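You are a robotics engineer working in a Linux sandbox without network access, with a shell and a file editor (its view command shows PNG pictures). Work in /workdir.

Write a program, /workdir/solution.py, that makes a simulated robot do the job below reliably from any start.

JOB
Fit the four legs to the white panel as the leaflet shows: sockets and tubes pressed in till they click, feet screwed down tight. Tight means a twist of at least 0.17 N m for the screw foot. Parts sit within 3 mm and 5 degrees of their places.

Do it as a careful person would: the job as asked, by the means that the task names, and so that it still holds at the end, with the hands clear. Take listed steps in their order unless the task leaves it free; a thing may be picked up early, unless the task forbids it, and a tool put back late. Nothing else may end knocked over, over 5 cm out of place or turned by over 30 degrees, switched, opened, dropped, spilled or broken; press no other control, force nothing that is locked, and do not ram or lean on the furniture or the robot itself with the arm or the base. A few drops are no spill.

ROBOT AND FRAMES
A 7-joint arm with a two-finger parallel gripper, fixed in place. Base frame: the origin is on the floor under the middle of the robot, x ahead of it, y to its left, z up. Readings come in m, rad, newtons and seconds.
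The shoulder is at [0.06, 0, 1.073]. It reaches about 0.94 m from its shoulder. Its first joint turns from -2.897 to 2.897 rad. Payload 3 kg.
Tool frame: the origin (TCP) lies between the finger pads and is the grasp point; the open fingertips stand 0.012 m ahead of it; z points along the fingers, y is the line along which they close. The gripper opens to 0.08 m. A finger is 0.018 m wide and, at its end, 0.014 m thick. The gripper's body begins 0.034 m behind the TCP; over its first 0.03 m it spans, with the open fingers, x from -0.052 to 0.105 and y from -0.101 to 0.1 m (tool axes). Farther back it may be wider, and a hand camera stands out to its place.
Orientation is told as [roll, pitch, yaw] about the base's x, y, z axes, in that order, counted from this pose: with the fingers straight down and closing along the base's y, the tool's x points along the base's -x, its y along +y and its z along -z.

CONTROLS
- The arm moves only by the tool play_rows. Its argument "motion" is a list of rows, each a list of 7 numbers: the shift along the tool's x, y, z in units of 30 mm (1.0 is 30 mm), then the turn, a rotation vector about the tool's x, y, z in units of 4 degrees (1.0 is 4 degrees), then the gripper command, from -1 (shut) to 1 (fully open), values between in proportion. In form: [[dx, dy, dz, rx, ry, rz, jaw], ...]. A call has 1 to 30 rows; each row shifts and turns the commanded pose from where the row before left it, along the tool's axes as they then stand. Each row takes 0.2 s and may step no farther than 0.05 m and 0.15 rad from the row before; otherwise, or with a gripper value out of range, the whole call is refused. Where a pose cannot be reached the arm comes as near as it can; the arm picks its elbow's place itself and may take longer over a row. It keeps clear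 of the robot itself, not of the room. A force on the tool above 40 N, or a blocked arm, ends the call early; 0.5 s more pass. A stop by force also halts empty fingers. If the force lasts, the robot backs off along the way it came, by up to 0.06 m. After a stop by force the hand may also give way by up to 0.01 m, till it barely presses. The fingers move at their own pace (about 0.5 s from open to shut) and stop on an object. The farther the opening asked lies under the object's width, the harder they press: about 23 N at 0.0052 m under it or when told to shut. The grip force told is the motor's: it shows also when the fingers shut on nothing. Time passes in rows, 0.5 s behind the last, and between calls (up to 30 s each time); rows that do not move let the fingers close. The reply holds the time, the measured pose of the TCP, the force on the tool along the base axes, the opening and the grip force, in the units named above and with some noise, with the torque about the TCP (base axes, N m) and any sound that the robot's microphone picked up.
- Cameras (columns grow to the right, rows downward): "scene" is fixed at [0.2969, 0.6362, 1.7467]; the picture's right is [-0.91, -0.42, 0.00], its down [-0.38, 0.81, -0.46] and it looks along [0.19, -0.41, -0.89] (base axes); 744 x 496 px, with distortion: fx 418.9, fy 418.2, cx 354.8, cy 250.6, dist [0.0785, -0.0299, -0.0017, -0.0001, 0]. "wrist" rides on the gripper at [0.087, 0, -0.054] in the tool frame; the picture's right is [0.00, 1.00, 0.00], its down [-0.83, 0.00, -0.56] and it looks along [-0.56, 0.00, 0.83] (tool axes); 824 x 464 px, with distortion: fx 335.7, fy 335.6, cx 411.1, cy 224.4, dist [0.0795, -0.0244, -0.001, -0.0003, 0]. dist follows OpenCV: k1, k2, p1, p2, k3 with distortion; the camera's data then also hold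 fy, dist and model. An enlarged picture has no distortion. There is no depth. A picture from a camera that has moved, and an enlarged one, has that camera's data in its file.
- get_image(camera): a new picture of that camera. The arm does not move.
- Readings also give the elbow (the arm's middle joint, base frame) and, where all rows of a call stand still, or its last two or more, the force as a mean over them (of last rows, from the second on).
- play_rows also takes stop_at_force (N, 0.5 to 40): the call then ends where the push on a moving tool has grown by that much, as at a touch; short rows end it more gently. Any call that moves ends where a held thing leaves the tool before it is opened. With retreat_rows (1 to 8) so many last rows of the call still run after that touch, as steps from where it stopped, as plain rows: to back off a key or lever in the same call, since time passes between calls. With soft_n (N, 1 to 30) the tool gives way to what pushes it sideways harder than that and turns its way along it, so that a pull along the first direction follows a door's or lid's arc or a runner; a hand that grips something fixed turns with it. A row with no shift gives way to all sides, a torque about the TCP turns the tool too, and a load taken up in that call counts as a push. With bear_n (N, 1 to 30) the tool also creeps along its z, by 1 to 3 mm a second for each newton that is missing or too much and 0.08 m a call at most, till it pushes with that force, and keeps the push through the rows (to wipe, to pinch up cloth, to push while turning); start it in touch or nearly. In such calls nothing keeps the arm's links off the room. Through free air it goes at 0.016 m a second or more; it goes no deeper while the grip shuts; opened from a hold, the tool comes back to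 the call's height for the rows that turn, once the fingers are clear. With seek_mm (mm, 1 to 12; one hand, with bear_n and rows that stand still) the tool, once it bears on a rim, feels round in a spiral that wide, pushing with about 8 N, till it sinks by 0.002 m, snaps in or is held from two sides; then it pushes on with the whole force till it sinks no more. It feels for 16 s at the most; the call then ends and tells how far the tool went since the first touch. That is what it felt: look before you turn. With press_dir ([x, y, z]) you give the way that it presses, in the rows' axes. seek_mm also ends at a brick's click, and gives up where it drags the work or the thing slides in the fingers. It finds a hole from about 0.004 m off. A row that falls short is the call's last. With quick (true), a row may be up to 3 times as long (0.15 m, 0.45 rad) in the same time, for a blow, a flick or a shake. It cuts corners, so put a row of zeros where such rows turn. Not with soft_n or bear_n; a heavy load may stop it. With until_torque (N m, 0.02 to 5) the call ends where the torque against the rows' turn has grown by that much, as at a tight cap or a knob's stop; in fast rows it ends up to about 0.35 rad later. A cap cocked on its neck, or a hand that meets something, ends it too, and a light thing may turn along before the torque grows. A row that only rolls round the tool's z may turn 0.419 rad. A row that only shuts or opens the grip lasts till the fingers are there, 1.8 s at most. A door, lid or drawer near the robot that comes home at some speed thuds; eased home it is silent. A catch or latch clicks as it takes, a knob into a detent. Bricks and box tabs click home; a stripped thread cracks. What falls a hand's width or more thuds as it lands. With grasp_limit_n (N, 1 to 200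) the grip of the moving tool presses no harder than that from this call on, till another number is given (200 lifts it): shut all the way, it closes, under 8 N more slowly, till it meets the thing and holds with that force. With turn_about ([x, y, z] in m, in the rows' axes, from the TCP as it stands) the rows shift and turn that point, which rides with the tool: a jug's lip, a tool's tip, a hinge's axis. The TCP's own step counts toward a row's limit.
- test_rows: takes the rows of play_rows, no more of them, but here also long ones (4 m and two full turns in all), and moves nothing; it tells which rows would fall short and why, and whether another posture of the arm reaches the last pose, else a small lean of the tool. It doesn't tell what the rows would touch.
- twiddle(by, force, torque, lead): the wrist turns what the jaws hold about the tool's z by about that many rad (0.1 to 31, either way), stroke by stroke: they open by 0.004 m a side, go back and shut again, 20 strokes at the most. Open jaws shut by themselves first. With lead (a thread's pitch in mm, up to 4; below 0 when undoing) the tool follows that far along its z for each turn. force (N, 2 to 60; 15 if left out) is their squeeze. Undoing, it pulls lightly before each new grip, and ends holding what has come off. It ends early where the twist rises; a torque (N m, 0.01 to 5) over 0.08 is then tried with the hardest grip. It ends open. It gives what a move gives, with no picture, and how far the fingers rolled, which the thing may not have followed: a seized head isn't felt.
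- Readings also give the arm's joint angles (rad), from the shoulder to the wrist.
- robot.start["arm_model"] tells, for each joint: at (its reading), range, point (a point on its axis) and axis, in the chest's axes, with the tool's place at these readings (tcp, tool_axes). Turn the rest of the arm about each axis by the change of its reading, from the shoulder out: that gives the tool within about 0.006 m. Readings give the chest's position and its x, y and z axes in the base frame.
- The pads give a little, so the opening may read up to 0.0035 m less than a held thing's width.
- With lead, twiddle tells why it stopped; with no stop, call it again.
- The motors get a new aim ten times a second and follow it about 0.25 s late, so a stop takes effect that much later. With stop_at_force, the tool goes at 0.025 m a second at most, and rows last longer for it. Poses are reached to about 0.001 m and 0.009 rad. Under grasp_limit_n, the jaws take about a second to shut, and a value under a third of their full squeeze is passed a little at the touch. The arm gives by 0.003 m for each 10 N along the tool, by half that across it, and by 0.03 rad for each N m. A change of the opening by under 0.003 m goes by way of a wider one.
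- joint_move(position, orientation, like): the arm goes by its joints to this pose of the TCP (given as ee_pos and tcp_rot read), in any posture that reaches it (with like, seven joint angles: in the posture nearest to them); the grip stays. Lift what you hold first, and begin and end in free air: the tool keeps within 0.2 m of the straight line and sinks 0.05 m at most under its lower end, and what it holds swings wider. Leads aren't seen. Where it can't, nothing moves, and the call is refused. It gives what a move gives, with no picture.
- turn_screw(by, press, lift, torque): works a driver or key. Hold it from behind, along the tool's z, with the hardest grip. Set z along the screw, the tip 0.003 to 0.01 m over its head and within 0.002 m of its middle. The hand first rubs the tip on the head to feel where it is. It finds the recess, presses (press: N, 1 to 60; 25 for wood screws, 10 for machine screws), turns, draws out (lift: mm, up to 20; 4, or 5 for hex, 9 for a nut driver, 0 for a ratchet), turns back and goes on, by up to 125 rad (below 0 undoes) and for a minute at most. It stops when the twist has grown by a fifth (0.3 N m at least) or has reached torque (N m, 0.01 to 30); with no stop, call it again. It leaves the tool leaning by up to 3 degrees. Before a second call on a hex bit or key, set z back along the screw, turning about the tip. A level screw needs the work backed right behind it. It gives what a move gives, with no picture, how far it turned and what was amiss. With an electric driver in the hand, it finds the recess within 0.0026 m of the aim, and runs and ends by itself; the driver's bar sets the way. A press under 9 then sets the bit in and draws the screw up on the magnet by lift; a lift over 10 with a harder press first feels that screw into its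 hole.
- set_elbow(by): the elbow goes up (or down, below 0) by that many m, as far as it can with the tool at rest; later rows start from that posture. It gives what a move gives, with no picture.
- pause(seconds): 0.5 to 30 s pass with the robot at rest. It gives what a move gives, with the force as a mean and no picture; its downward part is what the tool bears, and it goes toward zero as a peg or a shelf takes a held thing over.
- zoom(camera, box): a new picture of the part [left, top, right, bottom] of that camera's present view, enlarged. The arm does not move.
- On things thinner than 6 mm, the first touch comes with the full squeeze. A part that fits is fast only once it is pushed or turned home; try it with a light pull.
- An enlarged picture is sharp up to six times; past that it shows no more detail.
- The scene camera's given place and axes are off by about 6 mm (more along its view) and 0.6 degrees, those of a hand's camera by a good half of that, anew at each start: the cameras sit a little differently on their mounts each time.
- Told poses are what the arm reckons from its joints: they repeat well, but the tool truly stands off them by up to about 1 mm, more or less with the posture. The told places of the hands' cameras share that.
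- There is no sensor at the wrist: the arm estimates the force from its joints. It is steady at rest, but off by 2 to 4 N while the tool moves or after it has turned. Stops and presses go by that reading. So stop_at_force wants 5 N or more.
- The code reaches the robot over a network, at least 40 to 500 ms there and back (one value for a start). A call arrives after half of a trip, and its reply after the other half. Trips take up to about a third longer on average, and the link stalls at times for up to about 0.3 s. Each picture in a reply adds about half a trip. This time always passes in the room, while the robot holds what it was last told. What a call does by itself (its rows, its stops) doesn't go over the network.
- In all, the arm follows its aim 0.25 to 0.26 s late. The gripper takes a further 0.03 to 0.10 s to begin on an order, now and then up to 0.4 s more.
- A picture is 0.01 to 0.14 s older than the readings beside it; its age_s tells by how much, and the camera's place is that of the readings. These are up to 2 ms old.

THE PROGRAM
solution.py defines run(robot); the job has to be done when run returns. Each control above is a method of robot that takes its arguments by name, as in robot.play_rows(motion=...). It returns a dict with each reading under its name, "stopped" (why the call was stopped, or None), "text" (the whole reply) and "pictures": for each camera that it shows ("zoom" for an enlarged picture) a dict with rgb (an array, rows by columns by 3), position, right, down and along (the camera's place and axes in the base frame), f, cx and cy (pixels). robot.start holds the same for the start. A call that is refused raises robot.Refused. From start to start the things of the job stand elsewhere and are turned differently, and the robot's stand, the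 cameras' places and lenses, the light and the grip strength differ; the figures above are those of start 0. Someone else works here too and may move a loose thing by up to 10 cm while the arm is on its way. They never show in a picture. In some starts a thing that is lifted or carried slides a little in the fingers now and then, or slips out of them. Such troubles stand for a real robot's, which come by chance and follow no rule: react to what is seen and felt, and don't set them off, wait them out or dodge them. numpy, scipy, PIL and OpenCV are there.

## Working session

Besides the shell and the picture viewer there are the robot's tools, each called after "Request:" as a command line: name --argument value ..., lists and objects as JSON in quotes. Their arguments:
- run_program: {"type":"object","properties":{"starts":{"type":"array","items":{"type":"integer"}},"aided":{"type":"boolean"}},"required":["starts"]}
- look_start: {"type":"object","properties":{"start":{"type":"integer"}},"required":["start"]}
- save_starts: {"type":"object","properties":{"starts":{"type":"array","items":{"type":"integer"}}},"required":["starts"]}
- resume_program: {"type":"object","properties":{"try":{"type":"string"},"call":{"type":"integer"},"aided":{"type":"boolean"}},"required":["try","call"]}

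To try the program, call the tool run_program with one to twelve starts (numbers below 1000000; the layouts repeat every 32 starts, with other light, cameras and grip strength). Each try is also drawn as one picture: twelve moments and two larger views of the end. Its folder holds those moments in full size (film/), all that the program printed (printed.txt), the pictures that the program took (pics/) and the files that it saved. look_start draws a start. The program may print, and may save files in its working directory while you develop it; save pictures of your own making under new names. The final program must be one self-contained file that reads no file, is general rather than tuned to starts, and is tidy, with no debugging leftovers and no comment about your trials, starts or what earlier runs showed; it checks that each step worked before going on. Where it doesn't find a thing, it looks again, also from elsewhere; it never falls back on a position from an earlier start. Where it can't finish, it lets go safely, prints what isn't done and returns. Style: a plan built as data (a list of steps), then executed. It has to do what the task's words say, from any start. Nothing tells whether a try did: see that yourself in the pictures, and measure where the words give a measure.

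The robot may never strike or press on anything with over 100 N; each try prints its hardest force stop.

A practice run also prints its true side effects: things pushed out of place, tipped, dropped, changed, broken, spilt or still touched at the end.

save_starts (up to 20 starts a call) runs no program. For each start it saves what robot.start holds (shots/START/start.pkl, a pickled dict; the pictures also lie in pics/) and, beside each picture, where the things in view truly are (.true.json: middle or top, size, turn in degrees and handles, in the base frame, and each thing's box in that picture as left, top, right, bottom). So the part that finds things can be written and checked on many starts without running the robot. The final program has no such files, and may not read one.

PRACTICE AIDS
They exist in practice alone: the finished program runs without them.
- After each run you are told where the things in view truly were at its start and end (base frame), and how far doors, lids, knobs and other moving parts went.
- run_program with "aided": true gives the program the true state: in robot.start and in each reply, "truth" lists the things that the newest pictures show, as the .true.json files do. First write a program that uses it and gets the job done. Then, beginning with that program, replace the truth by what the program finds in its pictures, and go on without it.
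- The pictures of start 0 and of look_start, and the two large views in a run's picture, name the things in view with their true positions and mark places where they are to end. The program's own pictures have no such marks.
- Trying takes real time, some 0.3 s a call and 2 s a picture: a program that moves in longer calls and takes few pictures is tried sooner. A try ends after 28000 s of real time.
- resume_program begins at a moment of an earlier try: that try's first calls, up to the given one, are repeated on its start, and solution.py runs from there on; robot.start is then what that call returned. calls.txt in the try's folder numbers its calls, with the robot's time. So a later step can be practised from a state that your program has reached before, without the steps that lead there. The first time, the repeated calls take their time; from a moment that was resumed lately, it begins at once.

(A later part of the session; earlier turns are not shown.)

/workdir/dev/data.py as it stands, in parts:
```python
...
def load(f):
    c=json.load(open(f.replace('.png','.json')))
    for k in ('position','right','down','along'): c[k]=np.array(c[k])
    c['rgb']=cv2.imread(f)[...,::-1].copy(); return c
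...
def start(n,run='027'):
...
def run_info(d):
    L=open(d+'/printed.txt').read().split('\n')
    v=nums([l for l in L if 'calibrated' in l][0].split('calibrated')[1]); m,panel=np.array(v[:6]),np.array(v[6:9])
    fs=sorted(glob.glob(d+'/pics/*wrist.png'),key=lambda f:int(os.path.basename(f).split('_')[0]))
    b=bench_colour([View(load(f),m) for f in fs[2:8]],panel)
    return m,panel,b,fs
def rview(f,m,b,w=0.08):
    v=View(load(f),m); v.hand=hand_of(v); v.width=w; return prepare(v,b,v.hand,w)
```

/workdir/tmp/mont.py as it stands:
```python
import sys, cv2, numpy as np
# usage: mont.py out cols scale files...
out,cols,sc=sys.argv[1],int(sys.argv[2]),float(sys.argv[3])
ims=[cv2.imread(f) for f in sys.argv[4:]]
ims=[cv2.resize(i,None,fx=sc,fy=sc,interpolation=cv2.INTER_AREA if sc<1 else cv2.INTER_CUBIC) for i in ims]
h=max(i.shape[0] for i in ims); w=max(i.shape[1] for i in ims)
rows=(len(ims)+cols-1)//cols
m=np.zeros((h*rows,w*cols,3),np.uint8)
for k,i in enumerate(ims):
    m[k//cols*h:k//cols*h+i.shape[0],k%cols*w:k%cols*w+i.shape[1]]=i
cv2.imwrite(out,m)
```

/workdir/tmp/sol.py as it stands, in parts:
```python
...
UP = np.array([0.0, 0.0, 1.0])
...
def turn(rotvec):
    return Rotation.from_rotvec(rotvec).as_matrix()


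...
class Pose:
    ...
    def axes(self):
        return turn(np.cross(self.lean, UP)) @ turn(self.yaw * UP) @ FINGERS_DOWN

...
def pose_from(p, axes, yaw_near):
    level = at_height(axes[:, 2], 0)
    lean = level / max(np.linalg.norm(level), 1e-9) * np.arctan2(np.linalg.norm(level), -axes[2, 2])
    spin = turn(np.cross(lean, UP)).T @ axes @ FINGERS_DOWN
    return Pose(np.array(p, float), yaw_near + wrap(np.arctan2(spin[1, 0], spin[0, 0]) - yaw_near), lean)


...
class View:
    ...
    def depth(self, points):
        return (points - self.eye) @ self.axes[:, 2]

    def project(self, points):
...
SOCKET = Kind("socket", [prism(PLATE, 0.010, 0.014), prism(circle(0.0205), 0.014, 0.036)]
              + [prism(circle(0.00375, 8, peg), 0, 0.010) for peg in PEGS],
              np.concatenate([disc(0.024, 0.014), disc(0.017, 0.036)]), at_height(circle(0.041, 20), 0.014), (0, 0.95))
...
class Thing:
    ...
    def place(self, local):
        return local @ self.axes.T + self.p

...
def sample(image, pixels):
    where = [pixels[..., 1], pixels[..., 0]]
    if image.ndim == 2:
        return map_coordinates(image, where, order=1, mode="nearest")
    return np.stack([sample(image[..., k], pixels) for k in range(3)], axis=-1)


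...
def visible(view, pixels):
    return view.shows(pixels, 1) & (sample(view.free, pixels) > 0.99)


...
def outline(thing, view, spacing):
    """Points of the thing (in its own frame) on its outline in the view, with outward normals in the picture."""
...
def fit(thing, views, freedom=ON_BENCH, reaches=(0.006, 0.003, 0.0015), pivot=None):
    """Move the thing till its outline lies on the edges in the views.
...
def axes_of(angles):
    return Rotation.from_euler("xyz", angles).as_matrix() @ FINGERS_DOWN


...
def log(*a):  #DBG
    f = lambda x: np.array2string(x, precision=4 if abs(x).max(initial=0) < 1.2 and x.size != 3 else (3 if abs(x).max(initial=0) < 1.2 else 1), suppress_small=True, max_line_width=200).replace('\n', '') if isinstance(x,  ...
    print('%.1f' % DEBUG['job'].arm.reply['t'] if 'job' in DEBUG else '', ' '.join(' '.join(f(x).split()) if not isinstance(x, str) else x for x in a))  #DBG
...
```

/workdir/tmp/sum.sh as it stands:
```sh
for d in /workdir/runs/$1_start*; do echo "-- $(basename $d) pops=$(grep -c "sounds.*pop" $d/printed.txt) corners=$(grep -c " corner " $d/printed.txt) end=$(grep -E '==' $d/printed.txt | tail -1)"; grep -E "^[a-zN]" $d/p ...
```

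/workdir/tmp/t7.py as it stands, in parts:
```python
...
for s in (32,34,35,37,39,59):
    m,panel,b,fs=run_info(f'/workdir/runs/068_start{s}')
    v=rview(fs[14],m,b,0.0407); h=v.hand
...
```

View /workdir/tmp/a.png

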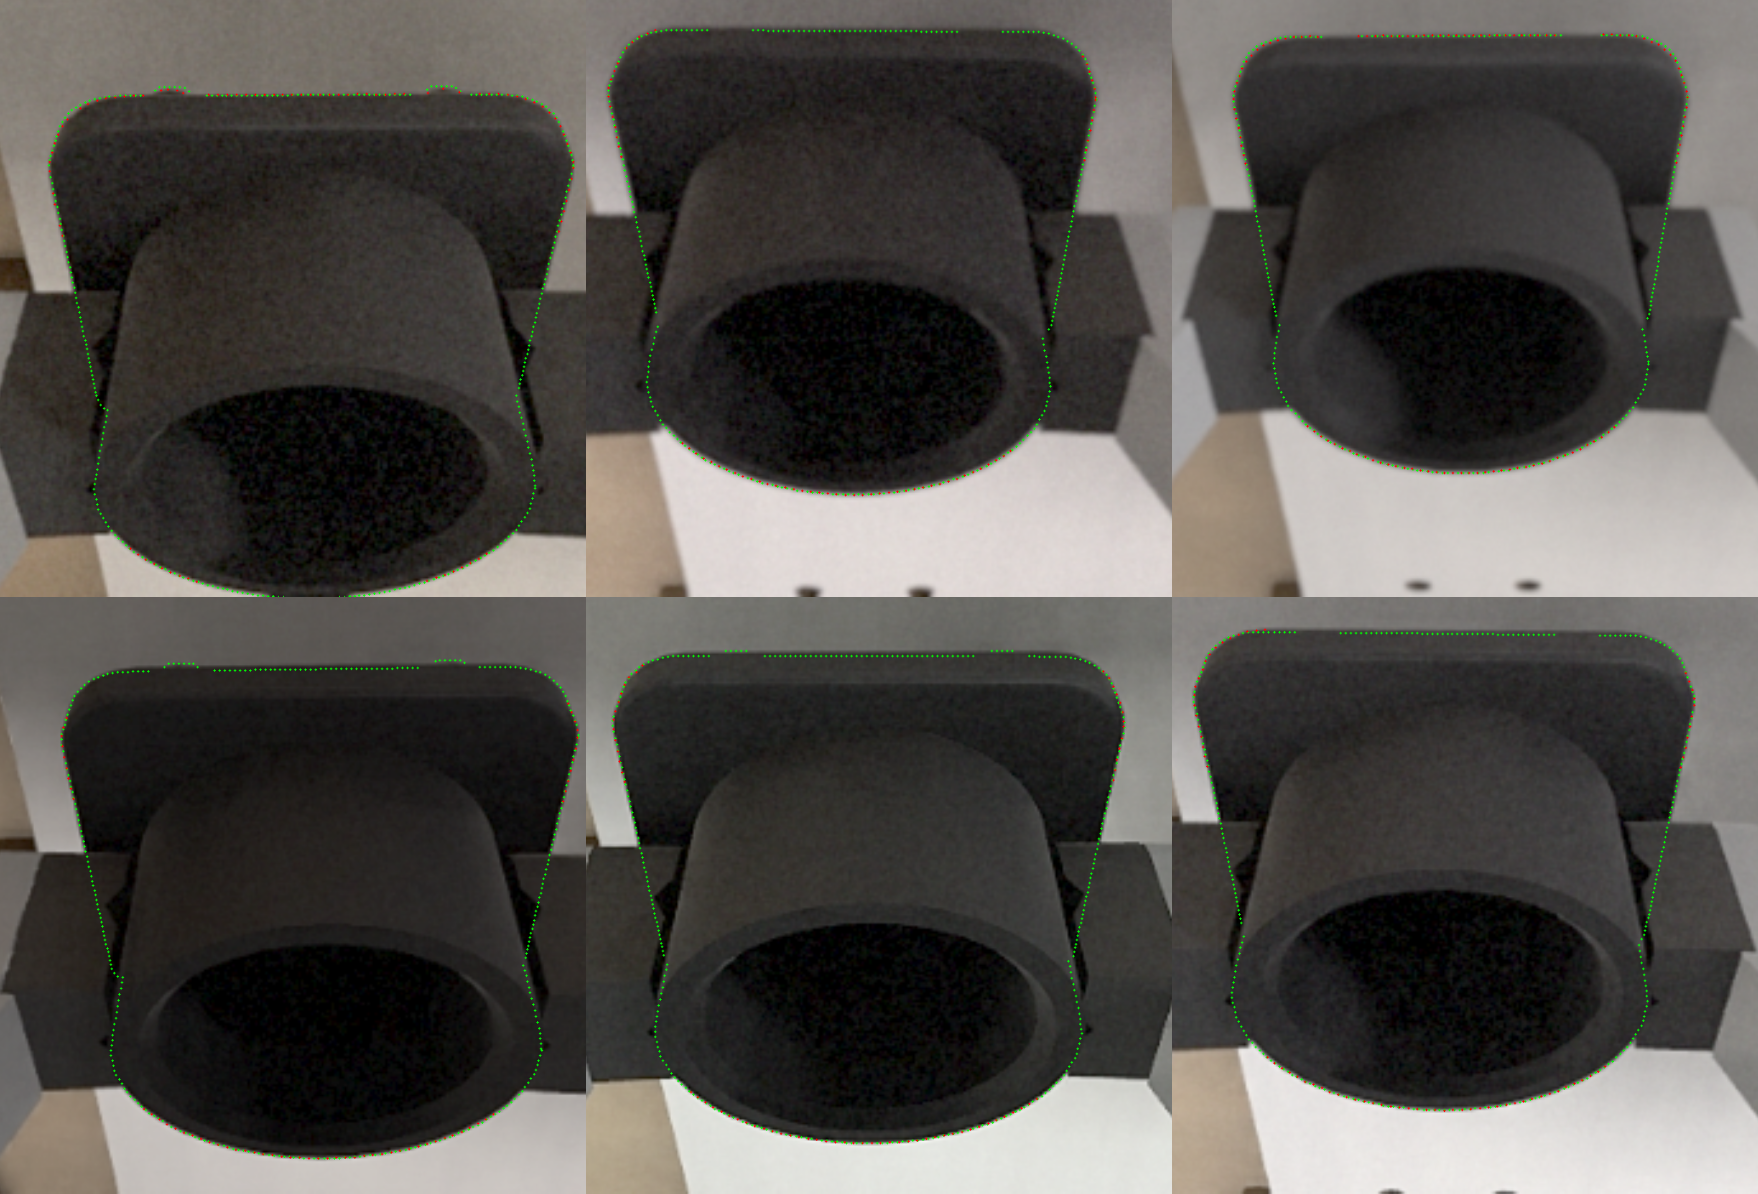

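```bash
cd /workdir && cat > tmp/t8.py <<'E'
exec(open('/workdir/dev/data.py').read())
for s in range(6):
    S=pickle.load(open(f'shots/{s}/start.pkl','rb')); c=S['pictures']['wrist']; R=axes_of(S['tcp_rot'])
    print((np.array(c['position'])-S['ee_pos'])@R, np.array(c['along'])@R, np.array(c['right'])@R, c['f'],c['cx'],c['cy'],c['dist'])
print(S.keys()); print(c.keys())
E
python tmp/t8.py; cat runs/068_start32/pics/045_wrist.json; ls runs/068_start32; head -5 runs/068_start32/calls.txt
```

```text
[ 0.0869 -0.0001 -0.053 ] [-0.5625 -0.0002  0.8268] [-0.0014  1.     -0.0008] 335.7 411.1 224.4 [ 0.0795 -0.0244 -0.001  -0.0003  0.    ]
[ 0.0862 -0.0004 -0.0526] [-0.5601 -0.0016  0.8284] [-0.0004  1.      0.0016] 335.7 411.1 224.4 [ 0.0795 -0.0244 -0.001  -0.0003  0.    ]
[ 0.0867  0.0005 -0.0527] [-0.5627  0.0015  0.8267] [ 0.0006  1.     -0.0013] 335.7 411.1 224.4 [ 0.0795 -0.0244 -0.001  -0.0003  0.    ]
[ 0.0864 -0.0002 -0.0527] [-0.5619 -0.0006  0.8272] [0.0006 1.     0.0011] 335.7 411.1 224.4 [ 0.0795 -0.0244 -0.001  -0.0003  0.    ]
[ 0.0869  0.0006 -0.0527] [-0.5625 -0.0001  0.8268] [-0.0004  1.     -0.0002] 335.7 411.1 224.4 [ 0.0795 -0.0244 -0.001  -0.0003  0.    ]
[ 0.0869  0.0002 -0.0526] [-0.5623 -0.0009  0.827 ] [-0.0004  1.      0.0008] 335.7 411.1 224.4 [ 0.0795 -0.0244 -0.001  -0.0003  0.    ]
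dict_keys(['stopped', 'text', 't', 'ee_pos', 'tcp_rot', 'wrist_force', 'moment', 'width', 'grip_force', 'joint angles', 'elbow', 'chest position', 'chest axes', 'pictures', 'arm_model'])
dict_keys(['position', 'right', 'down', 'along', 'f', 'cx', 'cy', 'fy', 'dist', 'model', 'age_s', 'rgb'])
calls.txt
film
film.png
pics
printed.txt
solution.py
1 1.1 s play_rows
2 5.4 s play_rows
3 5.8 s get_image
4 9.0 s play_rows
5 9.3 s get_imagecat: runs/068_start32/pics/045_wrist.json: No such file or directory
```

```bash
cd /workdir && cat > tmp/t9.py <<'E'
exec(open('/workdir/dev/data.py').read())
import sol
def hand_of(v):
    c=v.picture; A=np.stack([c['right'],c['down'],c['along']],1)
    R=A@np.array([[0,1,0],[-0.827,0,-0.5622],[-0.5622,0,0.827]])
    return pose_from(c['position']-R@[0.0867,0,-0.0527],R,0)
old_edges=sol.edges
def mk(gamma):
  def edges(thing, view, reach):
    scale = view.focal[0] / max(view.depth(thing.place(thing.kind.within.mean(axis=0))), 0.04)
    points, normals = outline(thing, view, max(3.0, 0.001 * scale))
    pixels = view.project(thing.place(points))
    shown = visible(view, pixels + 4 * normals) & visible(view, pixels - 4 * normals)
    points, normals, pixels = points[shown], normals[shown], pixels[shown]
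    span = int(max(2, reach * scale)) + 4
    steps = np.arange(-span, span + 1)
    line = pixels[:, None] + steps[:, None] * normals[:, None]
    plain, light, free = sample(view.plain, line), sample(view.light, line), visible(view, line)
    colour = sample(cv2.GaussianBlur(view.rgb**gamma,(0,0),1.0), line)
    brighter = np.clip(np.log(light[:, 6:] / light[:, :-6]) / 0.15 - 1, 0, 1)
    sure = plain[:, :-6] * np.maximum(1 - plain[:, 6:], brighter) * free[:, 6:] * free[:, :-6]
    slope = np.linalg.norm(colour[:, 4:-2] - colour[:, 2:-4], axis=2)
    best = 1 + (slope * (sure > 0.4) / (1 + (steps[3:-3] / span) ** 2))[:, 1:-1].argmax(axis=1)
    before, peak, after = (slope[np.arange(len(best)), best + k] for k in (-1, 0, 1))
    found = (sure[np.arange(len(best)), best] > 0.4) & (peak >= before) & (peak > after)
    offset = steps[3:-3][best] + 0.5 * (after - before) / np.maximum(2 * peak - before - after, 1e-6)
    return points[found], normals[found], (pixels + offset[:, None] * normals)[found], len(points)
  return edges
np.set_printoptions(precision=2)
for s in (32,34,35,37,38,39,44,48,59):
    m,panel,b,fs=run_info(f'/workdir/runs/068_start{s}')
    v=rview(fs[14],m,b,0.0407); h=v.hand
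    part=Thing(SOCKET,h.p-0.029*UP,turn(h.yaw*UP))
    x,y,z=h.axes.T; n=np.zeros(3)
    fr=np.array([np.r_[0.002*x,n],np.r_[0.0005*y,n],np.r_[0.002*z,n],np.r_[n,0.003*x],np.r_[n,0.06*y],np.r_[n,0.05*z]])
    out=[]
    for e,f in ((old_edges,fr),(mk(1),fr),(mk(2.2),fr),(mk(1),fr[[0,1,5]]),(mk(2.2),fr[[0,1,5]])):
        sol.edges=e
        t,sup=fit(part,[v],f,(0.002,0.0015,0.001),h.p)
        out.append('%5.1f %4.1f %4.1f t%4.1f s%4.1f %4.2f'%(*((t.p-h.p)@h.axes*1000),*np.degrees(Rotation.from_matrix(t.axes@part.axes.T).as_rotvec()@h.axes)[1:],sup))
    print(s,' | '.join(out))
E
python tmp/t9.py
```

```text
32   0.1  0.2 29.3 t-0.1 s-0.1 0.97 |   0.1  0.2 29.3 t-0.1 s-0.1 0.97 |   0.3  0.2 29.1 t-0.1 s-0.1 0.97 |   0.4  0.2 29.0 t-0.0 s-0.2 0.96 |   0.5  0.2 29.0 t-0.0 s-0.2 0.92
34  -0.2  0.2 29.3 t 0.9 s 0.2 0.63 |  -0.2  0.2 29.3 t 0.3 s 0.3 0.97 |   0.2  0.2 28.9 t 0.3 s 0.3 0.95 |  -0.1  0.2 29.0 t-0.0 s 0.3 0.97 |   0.0  0.2 29.0 t 0.0 s 0.3 0.99
35   0.3  0.2 29.4 t 0.2 s-0.3 0.98 |   0.3  0.2 29.4 t 0.2 s-0.3 0.98 |   0.7  0.2 29.1 t 0.1 s-0.3 0.97 |   0.6  0.2 29.0 t 0.0 s-0.4 0.96 |   0.7  0.2 29.0 t 0.0 s-0.4 0.95
37  -0.6 -0.3 29.2 t 1.1 s-0.7 0.54 |  -0.6 -0.3 29.3 t 0.3 s-0.7 1.00 |  -0.4 -0.3 29.1 t 0.4 s-0.7 0.97 |  -0.5 -0.2 29.0 t 0.0 s-0.8 0.98 |  -0.4 -0.3 29.0 t 0.0 s-0.7 0.96
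38   0.2 -0.0 28.5 t 0.7 s-0.4 0.63 |   0.2 -0.0 28.6 t-0.1 s-0.5 0.99 |   0.3 -0.0 28.5 t-0.1 s-0.5 0.97 |  -0.2  0.1 29.0 t-0.0 s-0.6 0.97 |  -0.2  0.2 29.0 t 0.0 s-0.6 0.90
39   0.1  0.1 28.5 t 1.2 s 0.2 0.62 |   0.1  0.1 28.5 t 0.2 s 0.2 0.98 |   0.2  0.1 28.4 t 0.2 s 0.2 0.96 |  -0.5  0.2 29.0 t 0.0 s 0.1 0.94 |  -0.5  0.3 29.0 t-0.0 s 0.2 0.83
44  -1.2 -0.1 29.3 t 0.4 s 0.4 0.96 |  -1.3 -0.1 29.3 t 0.3 s 0.5 0.98 |  -1.1 -0.1 29.2 t 0.4 s 0.5 1.00 |  -1.1 -0.0 29.0 t-0.0 s 0.3 0.97 |  -1.0 -0.0 29.0 t 0.0 s 0.4 0.99
48   0.3  0.3 29.4 t 1.1 s 1.7 0.67 |   0.3  0.4 29.5 t 0.4 s 1.5 0.97 |   0.5  0.3 29.3 t 0.4 s 1.5 0.97 |   0.5  0.4 29.0 t-0.0 s 1.3 0.87 |   0.6  0.3 29.0 t 0.0 s 1.5 0.95
59   0.4  0.2 29.1 t 0.7 s 0.3 0.65 |   0.5  0.2 29.1 t 0.1 s 0.1 0.99 |   0.6  0.2 29.0 t 0.1 s 0.1 0.99 |   0.6  0.2 29.0 t 0.0 s 0.1 0.98 |   0.6  0.2 29.0 t 0.0 s 0.1 0.98
```

```bash
cd /workdir && grep -h -B5 -A7 "foot did not go in" runs/068_start*/printed.txt | grep -v TRUTH | cut -c1-170; echo; grep -h -B9 -A1 "tube did not go in" runs/068_start48/printed.txt | grep -v TRUTH | cut -c1-170 | head -40; grep -h " pick " runs/068_start*/printed.txt | awk '{c=$(NF-2); if (c>0.5) print}' | cut -c1-150
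```

```text
430.5   seen [-0.163 0.255 0. ] 0 0.7171
444.0   socket [-0.155 0.0384] 0.7652
444.0   in hand [-0.5 0.4 27.1] [-0.849 0.352 0.003] [0.022 1.105 0. ] 0.9512
447.0   over [ -0.2 0.2 100.8] yaw -0.7866 [ 0.016 -0.011 0. ]
449.6   in [ 0. -0.1 89.1] left 0.01211 []
put on foot 4: the foot did not go in
451.2 == put on foot 4
455.6   socket [0.1393 0.0182] 0.5526
455.6   in hand [-0.4 0.5 27.4] [0.089 0.196 0.307] [ 0.049 -0.086 -0. ] 0.9759
458.6   over [ -0.4 0.3 101.3] yaw -0.7866 [ 0.016 -0.01 0. ]
461.2   in [ 0.1 -0. 88.5] left 0.0115 []
464.4 == put on foot 2

329.6   sounds ['snap'] 2
329.6 == press in tube 3
329.6 pick tube [ 0.801 -0.485 0.74 ] yaw -0.5236 lean [ 0.693 -0.4 0. ] cost 1.626 stretch 0.6954
338.1   seen [ 0.063 -0.234 0. ] 0 0.7965
341.3   seen [ 1.3 -0.8 0. ] 0 0.6872
353.0   socket [0. 0.] 0
353.0   in hand [62.8 -0. 61.4] [-0.219 -0.022 -0.267] [0.359 0.344 0. ] 0.9381
355.0   over [ 3.8 0. 48.8] yaw -0.0006462 [0.804 0.008 0. ]
357.3   in [ 3.2 -0.3 43.3] left 0.03826 []
press in tube 3: the tube did not go in
358.8 == press in tube 3
363.8   socket [0. 0.] 0
363.8   in hand [62.7 0.1 61.6] [-0.123 0.155 0.138] [-0.123 0.1 -0. ] 0.943
365.6   over [10.7 -0.7 49.1] yaw -0.0006462 [0.806 0.007 0. ]
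367.1   in [10.7 -0.1 46.5] left 0.04154 []
press in tube 3: the tube did not go in
368.6 == press in tube 3
373.3   socket [0. 0.] 0
373.3   in hand [62.8 0.5 61.8] [0.113 0.345 0.21 ] [-0.156 -0.004 -0. ] 0.9263
375.1   over [14. -0. 48.6] yaw -0.0006462 [0.806 0.004 0. ]
376.6   in [13.9 -0.2 46.3] left 0.04132 []
press in tube 3: the tube did not go in
378.1 == press in tube 3
382.9   socket [0. 0.] 0
382.9   in hand [62.8 0.3 61.6] [ 0.015 -0.195 -0.219] [-0.097 0.134 0. ] 0.9471
384.7   over [15.1 -0. 49.1] yaw -0.0006462 [0.808 0.003 0. ]
386.2   in [15.1 -0.5 46.6] left 0.04156 []
press in tube 3: the tube did not go in
440.4 pick foot [ 0.772 -0.036 0.74 ] yaw -0.2618 lean [ 0. -0. 0.] cost 1.421 stretch 0.6331
329.6 pick tube [ 0.801 -0.485 0.74 ] yaw -0.5236 lean [ 0.693 -0.4 0. ] cost 1.626 stretch 0.6954
170.2 pick socket [0.549 0.408 0.74 ] yaw 1.416 lean [0. 0. 0.] cost 1.865 stretch 0.557
197.5 pick socket [0.549 0.408 0.74 ] yaw 1.428 lean [0. 0. 0.] cost 1.866 stretch 0.5573
```

```bash
cd /workdir && grep -l twiddle runs/*/calls.txt | tr '\n' ' '; for r in $(grep -l twiddle runs/*/calls.txt | tail -3); do d=$(dirname $r); echo "-- $d"; sed -E 's/the commanded pose now.*//' $d/printed.txt | grep -v "^ *$" | cut -c1-330 | tail -22; done; tail -32 runs/074_start35/solution.py
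```

```text
runs/012_start1/calls.txt runs/032_start1/calls.txt runs/046_start1/calls.txt runs/047_start1/calls.txt runs/048_start1/calls.txt -- runs/046_start1
408.0   land [0.2 0. ] [0.003, -0.002, 1.078]
410.0   land [0.1 0.2] [0.002, -0.002, 1.082]
411.9   land [0.1 0.2] [0.002, 0.0, 1.084]
413.9   land [-0.3 0.4] [0.002, 0.0, 1.086]
415.8   land [-0.2 0.3] [0.0, 0.002, 1.086]
417.7   land [0.1 0.1] [0.0, 0.002, 1.082]
419.1 at [ 0.1 0.1 -0.1] [0. 0. 0.] [0.0, 0.002, 1.082] [0.14, 0.539, 0.154, 1.859, -0.117, 0.754, -0.726] 0.0557 []
421.2 g [ 0. 0.1 -0.1] [-0.31 0.27 0.25] [0.0, 0.002, 1.084] [0.14, 0.539, 0.154, 1.859, -0.117, 0.754, -0.726] 0.0488 []
426.8 0.5 0.506 1 None [ 0. 0.1 -0.3] [-1.04 1.2 -0.3 ] [0.0, 0.002, 0.583] [0.22, 0.534, 0.066, 1.861, -0.051, 0.75, -0.271] 0.0739 []
434.3 1 0.995 1 None [ 0. -0.1 -0.9] [-2.1 2.4 -1. ] [0.002, 0.002, -0.421] [0.382, 0.536, -0.108, 1.861, 0.086, 0.749, 0.646] 0.0739 []
451.8 2 2.007 3 None [-0.2 -0.6 -1.8] [-1.8 3.4 -1.6] [-0.005, 0.005, -1.37] [0.527, 0.555, -0.267, 1.855, 0.209, 0.764, 1.517] 0.0739 []
457.2 4 0.524 1 it has come off its thread and is still held [-0.2 -0.8 -2.1] [-0.9 3.3 -2.1] [-0.007, 0.005, -1.894] [0.609, 0.569, -0.356, 1.854, 0.286, 0.771, 1.991] 0.0488 ['pop']
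457.2 [('tube', -34.0, 0.851), ('cket', -90.0, 0.784), ('foot', 40.0, 0.874)]
-- runs/047_start1
54.5 1 0 0 the jaws are shut, and hold nothing [-0.3 -0.3 -0.2] [0.0, 0.003, 2.602] [-0.201, -0.187, -0.077, 2.808, -0.031, 0.517, -2.85] 0 []
56.7 1 0 0 the jaws are shut, and hold nothing [-0.3 -0.3 -0.2] [0.0, 0.003, 2.602] [-0.201, -0.187, -0.077, 2.808, -0.031, 0.517, -2.85] 0 []
59.0 1 0 0 the jaws are shut, and hold nothing [-0.3 -0.3 -0.2] [0.0, 0.003, 2.602] [-0.201, -0.187, -0.077, 2.808, -0.031, 0.517, -2.85] 0 []
61.2 1 0 0 the jaws are shut, and hold nothing [-0.3 -0.2 -0.2] [0.0, 0.003, 2.602] [-0.201, -0.187, -0.077, 2.808, -0.031, 0.517, -2.85] 0 []
63.4 -1 0 0 the jaws are shut, and hold nothing [-0.3 -0.3 -0.2] [0.0, 0.003, 2.602] [-0.201, -0.187, -0.077, 2.808, -0.031, 0.517, -2.85] 0 []
65.6 -1 0 0 the jaws are shut, and hold nothing [-0.3 -0.3 -0.2] [0.0, 0.003, 2.602] [-0.201, -0.187, -0.077, 2.808, -0.031, 0.517, -2.85] 0 []
67.9 -1 0 0 the jaws are shut, and hold nothing [-0.3 -0.3 -0.2] [0.0, 0.003, 2.602] [-0.201, -0.187, -0.077, 2.808, -0.031, 0.517, -2.85] 0 []
70.1 -1 0 0 the jaws are shut, and hold nothing [-0.3 -0.3 -0.2] [0.0, 0.003, 2.602] [-0.201, -0.187, -0.077, 2.808, -0.031, 0.517, -2.85] 0 []
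72.3 1.3 0 0 the jaws are shut, and hold nothing [-0.3 -0.2 -0.2] [0.0, 0.003, 2.602] [-0.201, -0.187, -0.077, 2.808, -0.031, 0.517, -2.85] 0 []
74.6 1.6 0 0 the jaws are shut, and hold nothing [-0.3 -0.2 -0.2] [0.0, 0.003, 2.602] [-0.201, -0.187, -0.077, 2.808, -0.031, 0.517, -2.85] 0 []
76.8 -2 0 0 the jaws are shut, and hold nothing [-0.3 -0.3 -0.2] [0.0, 0.003, 2.602] [-0.201, -0.187, -0.077, 2.808, -0.031, 0.517, -2.85] 0 []
79.0 4 0 0 the jaws are shut, and hold nothing [-0.3 -0.3 -0.2] [0.0, 0.003, 2.602] [-0.201, -0.187, -0.077, 2.808, -0.031, 0.517, -2.85] 0 []
81.3 6 0 0 the jaws are shut, and hold nothing [-0.3 -0.3 -0.2] [0.0, 0.003, 2.602] [-0.201, -0.187, -0.077, 2.808, -0.031, 0.517, -2.85] 0 []
th: 0.0
grip_force: 2.8
joint angles: [-0.201, -0.187, -0.077, 2.808, -0.031, 0.517, -2.85]
elbow: [0.08, -0.0111, 1.399]
chest position: [0.0, -0.0001, 1.0729]
chest axes: [[1.0, 0.0, 0.0], [0.0, 1.0, 0.0], [0.0, 0.0, 1.0]]
fingers rolled: 0.0
strokes: 0
stopped: the jaws are shut, and hold nothing
-- runs/048_start1
161.7 1 0.995 1 None [0. 0.2 0.1] [ 2.3 -1.7] 0.136 [-0.084, 0.363, -0.281, 2.595, 0.469, 0.216, -0.944] 0.0713 []
169.4 1 0.995 1 None [0.2 0.4 0.1] [-2.3 -1.9] -0.866 [0.038, 0.38, -0.38, 2.58, 0.59, 0.248, -0.028] 0.0711 []
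177.4 1 0.995 1 None [-0.2 0.6 -0.1] [0.6 1.9] -1.86 [0.18, 0.412, -0.496, 2.564, 0.754, 0.286, 0.848] 0.0711 []
185.2 -1 -0.995 1 None [0. 0.7 0.2] [-2.3 -2. ] -0.86 [-0.082, 0.361, -0.284, 2.594, 0.456, 0.222, 0.066] 0.0711 []
192.9 -1 -0.995 1 None [0.1 0.7 0.2] [-2.3 1.7] 0.136 [-0.354, 0.34, -0.079, 2.611, 0.133, 0.195, -0.695] 0.0711 []
200.4 -1 -0.995 1 None [-0.2 0.8 0.2] [1.7 3.6] 1.142 [-0.634, 0.342, 0.129, 2.611, -0.206, 0.195, -1.452] 0.0711 []
208.1 -1 -0.995 1 None [-0.2 0.6 0.3] [4.4 0.5] 2.141 [-0.864, 0.365, 0.302, 2.594, -0.49, 0.222, -2.241] 0.0711 []
217.0 1.2 1.204 2 None [-0.5 1.3 0.3] [ 4.4 -0.7] 0.941 [-0.623, 0.34, 0.119, 2.615, -0.204, 0.188, -1.251] 0.0711 []
225.2 1.4 1.396 2 None [-0.6 1.8 0. ] [0. 0.] -0.461 [-0.298, 0.34, -0.117, 2.613, 0.208, 0.192, -0.152] 0.0713 []
235.0 -2 -2.007 2 it has come off its thread and is still held [-1. 0.3 4.9] [ 2. -0.1] 1.538 [-0.782, 0.337, 0.243, 2.609, -0.372, 0.218, -1.726] 0.0471 []
243.8 4 3.997 2 None [-0.5 0.3 4.9] [ 1.3 -1.6] -2.464 [0.14, 0.382, -0.469, 2.58, 0.672, 0.274, 1.511] 0.0713 []
273.7 6 6.004 3 None [-0.5 0.1 4.7] [1.8 6.1] -2.184 [0.082, 0.372, -0.422, 2.583, 0.625, 0.267, 1.262] 0.0711 []
 -2.85]
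moment: [-0.35, 0.62, -0.18]
width: 0.0711
grip_force: 0.1
joint angles: [0.082, 0.372, -0.422, 2.583, 0.625, 0.267, 1.262]
elbow: [0.2472, -0.0189, 1.3401]
chest position: [0.0, -0.0001, 1.0729]
chest axes: [[1.0, 0.0, 0.0], [0.0, 1.0, 0.0], [0.0, 0.0, 1.0]]
fingers rolled: 6.004
strokes: 3
    for k in range(8):
        arm.opening = 0.048
        arm.follow([arm.aim] * 4, grasp_limit_n=3, soft_n=30); out.append((round(arm.width * 1000, 1), arm.reply['grip_force']))
        if arm.reply['grip_force'] < 0.6 and arm.width < 0.0485: break
        arm.opening = 0.054
        arm.follow([arm.aim] * 2 + [replace(arm.aim, yaw=arm.aim.yaw - 0.17)], soft_n=30)
    return out
def line_up(job, pose, tol=0.0002):
    arm = job.arm; arm.opening = 0.07; arm.follow([arm.aim] * 2, soft_n=30); bias = np.zeros(3); errs = []
    for attempt in range(30):
        arm.settle(pose.shifted(bias), 0.004 * (attempt % 6) - 0.012)
        e = at_height(arm.p - pose.p, 0); errs.append(e - bias)
        if np.linalg.norm(e) < tol: break
        bias = -np.mean(errs, axis=0) * len(errs) / (len(errs) + 1)
    return attempt
def run(robot):
    job, arm = setup(robot, [0.0001, 0.0034, -0.0091, 0.0055, -0.0042, 0.0038], [0.6453, 0.0005, 0], [0.971, 0.107])
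    arm.elbow_out = True; arm.opening = 0.07
    for n in (2, 1, 0, 3):
        leg = job.legs[n]; arm.sounds = []
        job.go(arm.aim.shifted(0.04 * UP))
        job.centre_on_foot(leg); log(leg.p.round(5).tolist(), arm.sounds, foot_truth(job, leg))
        for k in range(4):
            log('up%2d' % line_up(job, job.on_foot(leg)), state(arm, leg))
            for j in range(6):
                cycle(arm, 0.76, 2, n=3, back=False); leg.turned += 0.76
                log('    ', state(arm, leg))
                if arm.sounds: break
            if arm.sounds: break
        log(leg.turned, foot_truth(job, leg))
        arm.opening = 0.07; arm.follow([arm.aim] * 2, soft_n=30)
    print(' ' * 3000)
```

```bash
cd /workdir && python tmp/mont.py tmp/a.png 4 0.55 $(for s in 1 2 3 5 7 11 12 13 16 19 23 27 28 29 30 31; do echo shots/$s/pics/000_scene.png; done)
```

```text
(no output)
```

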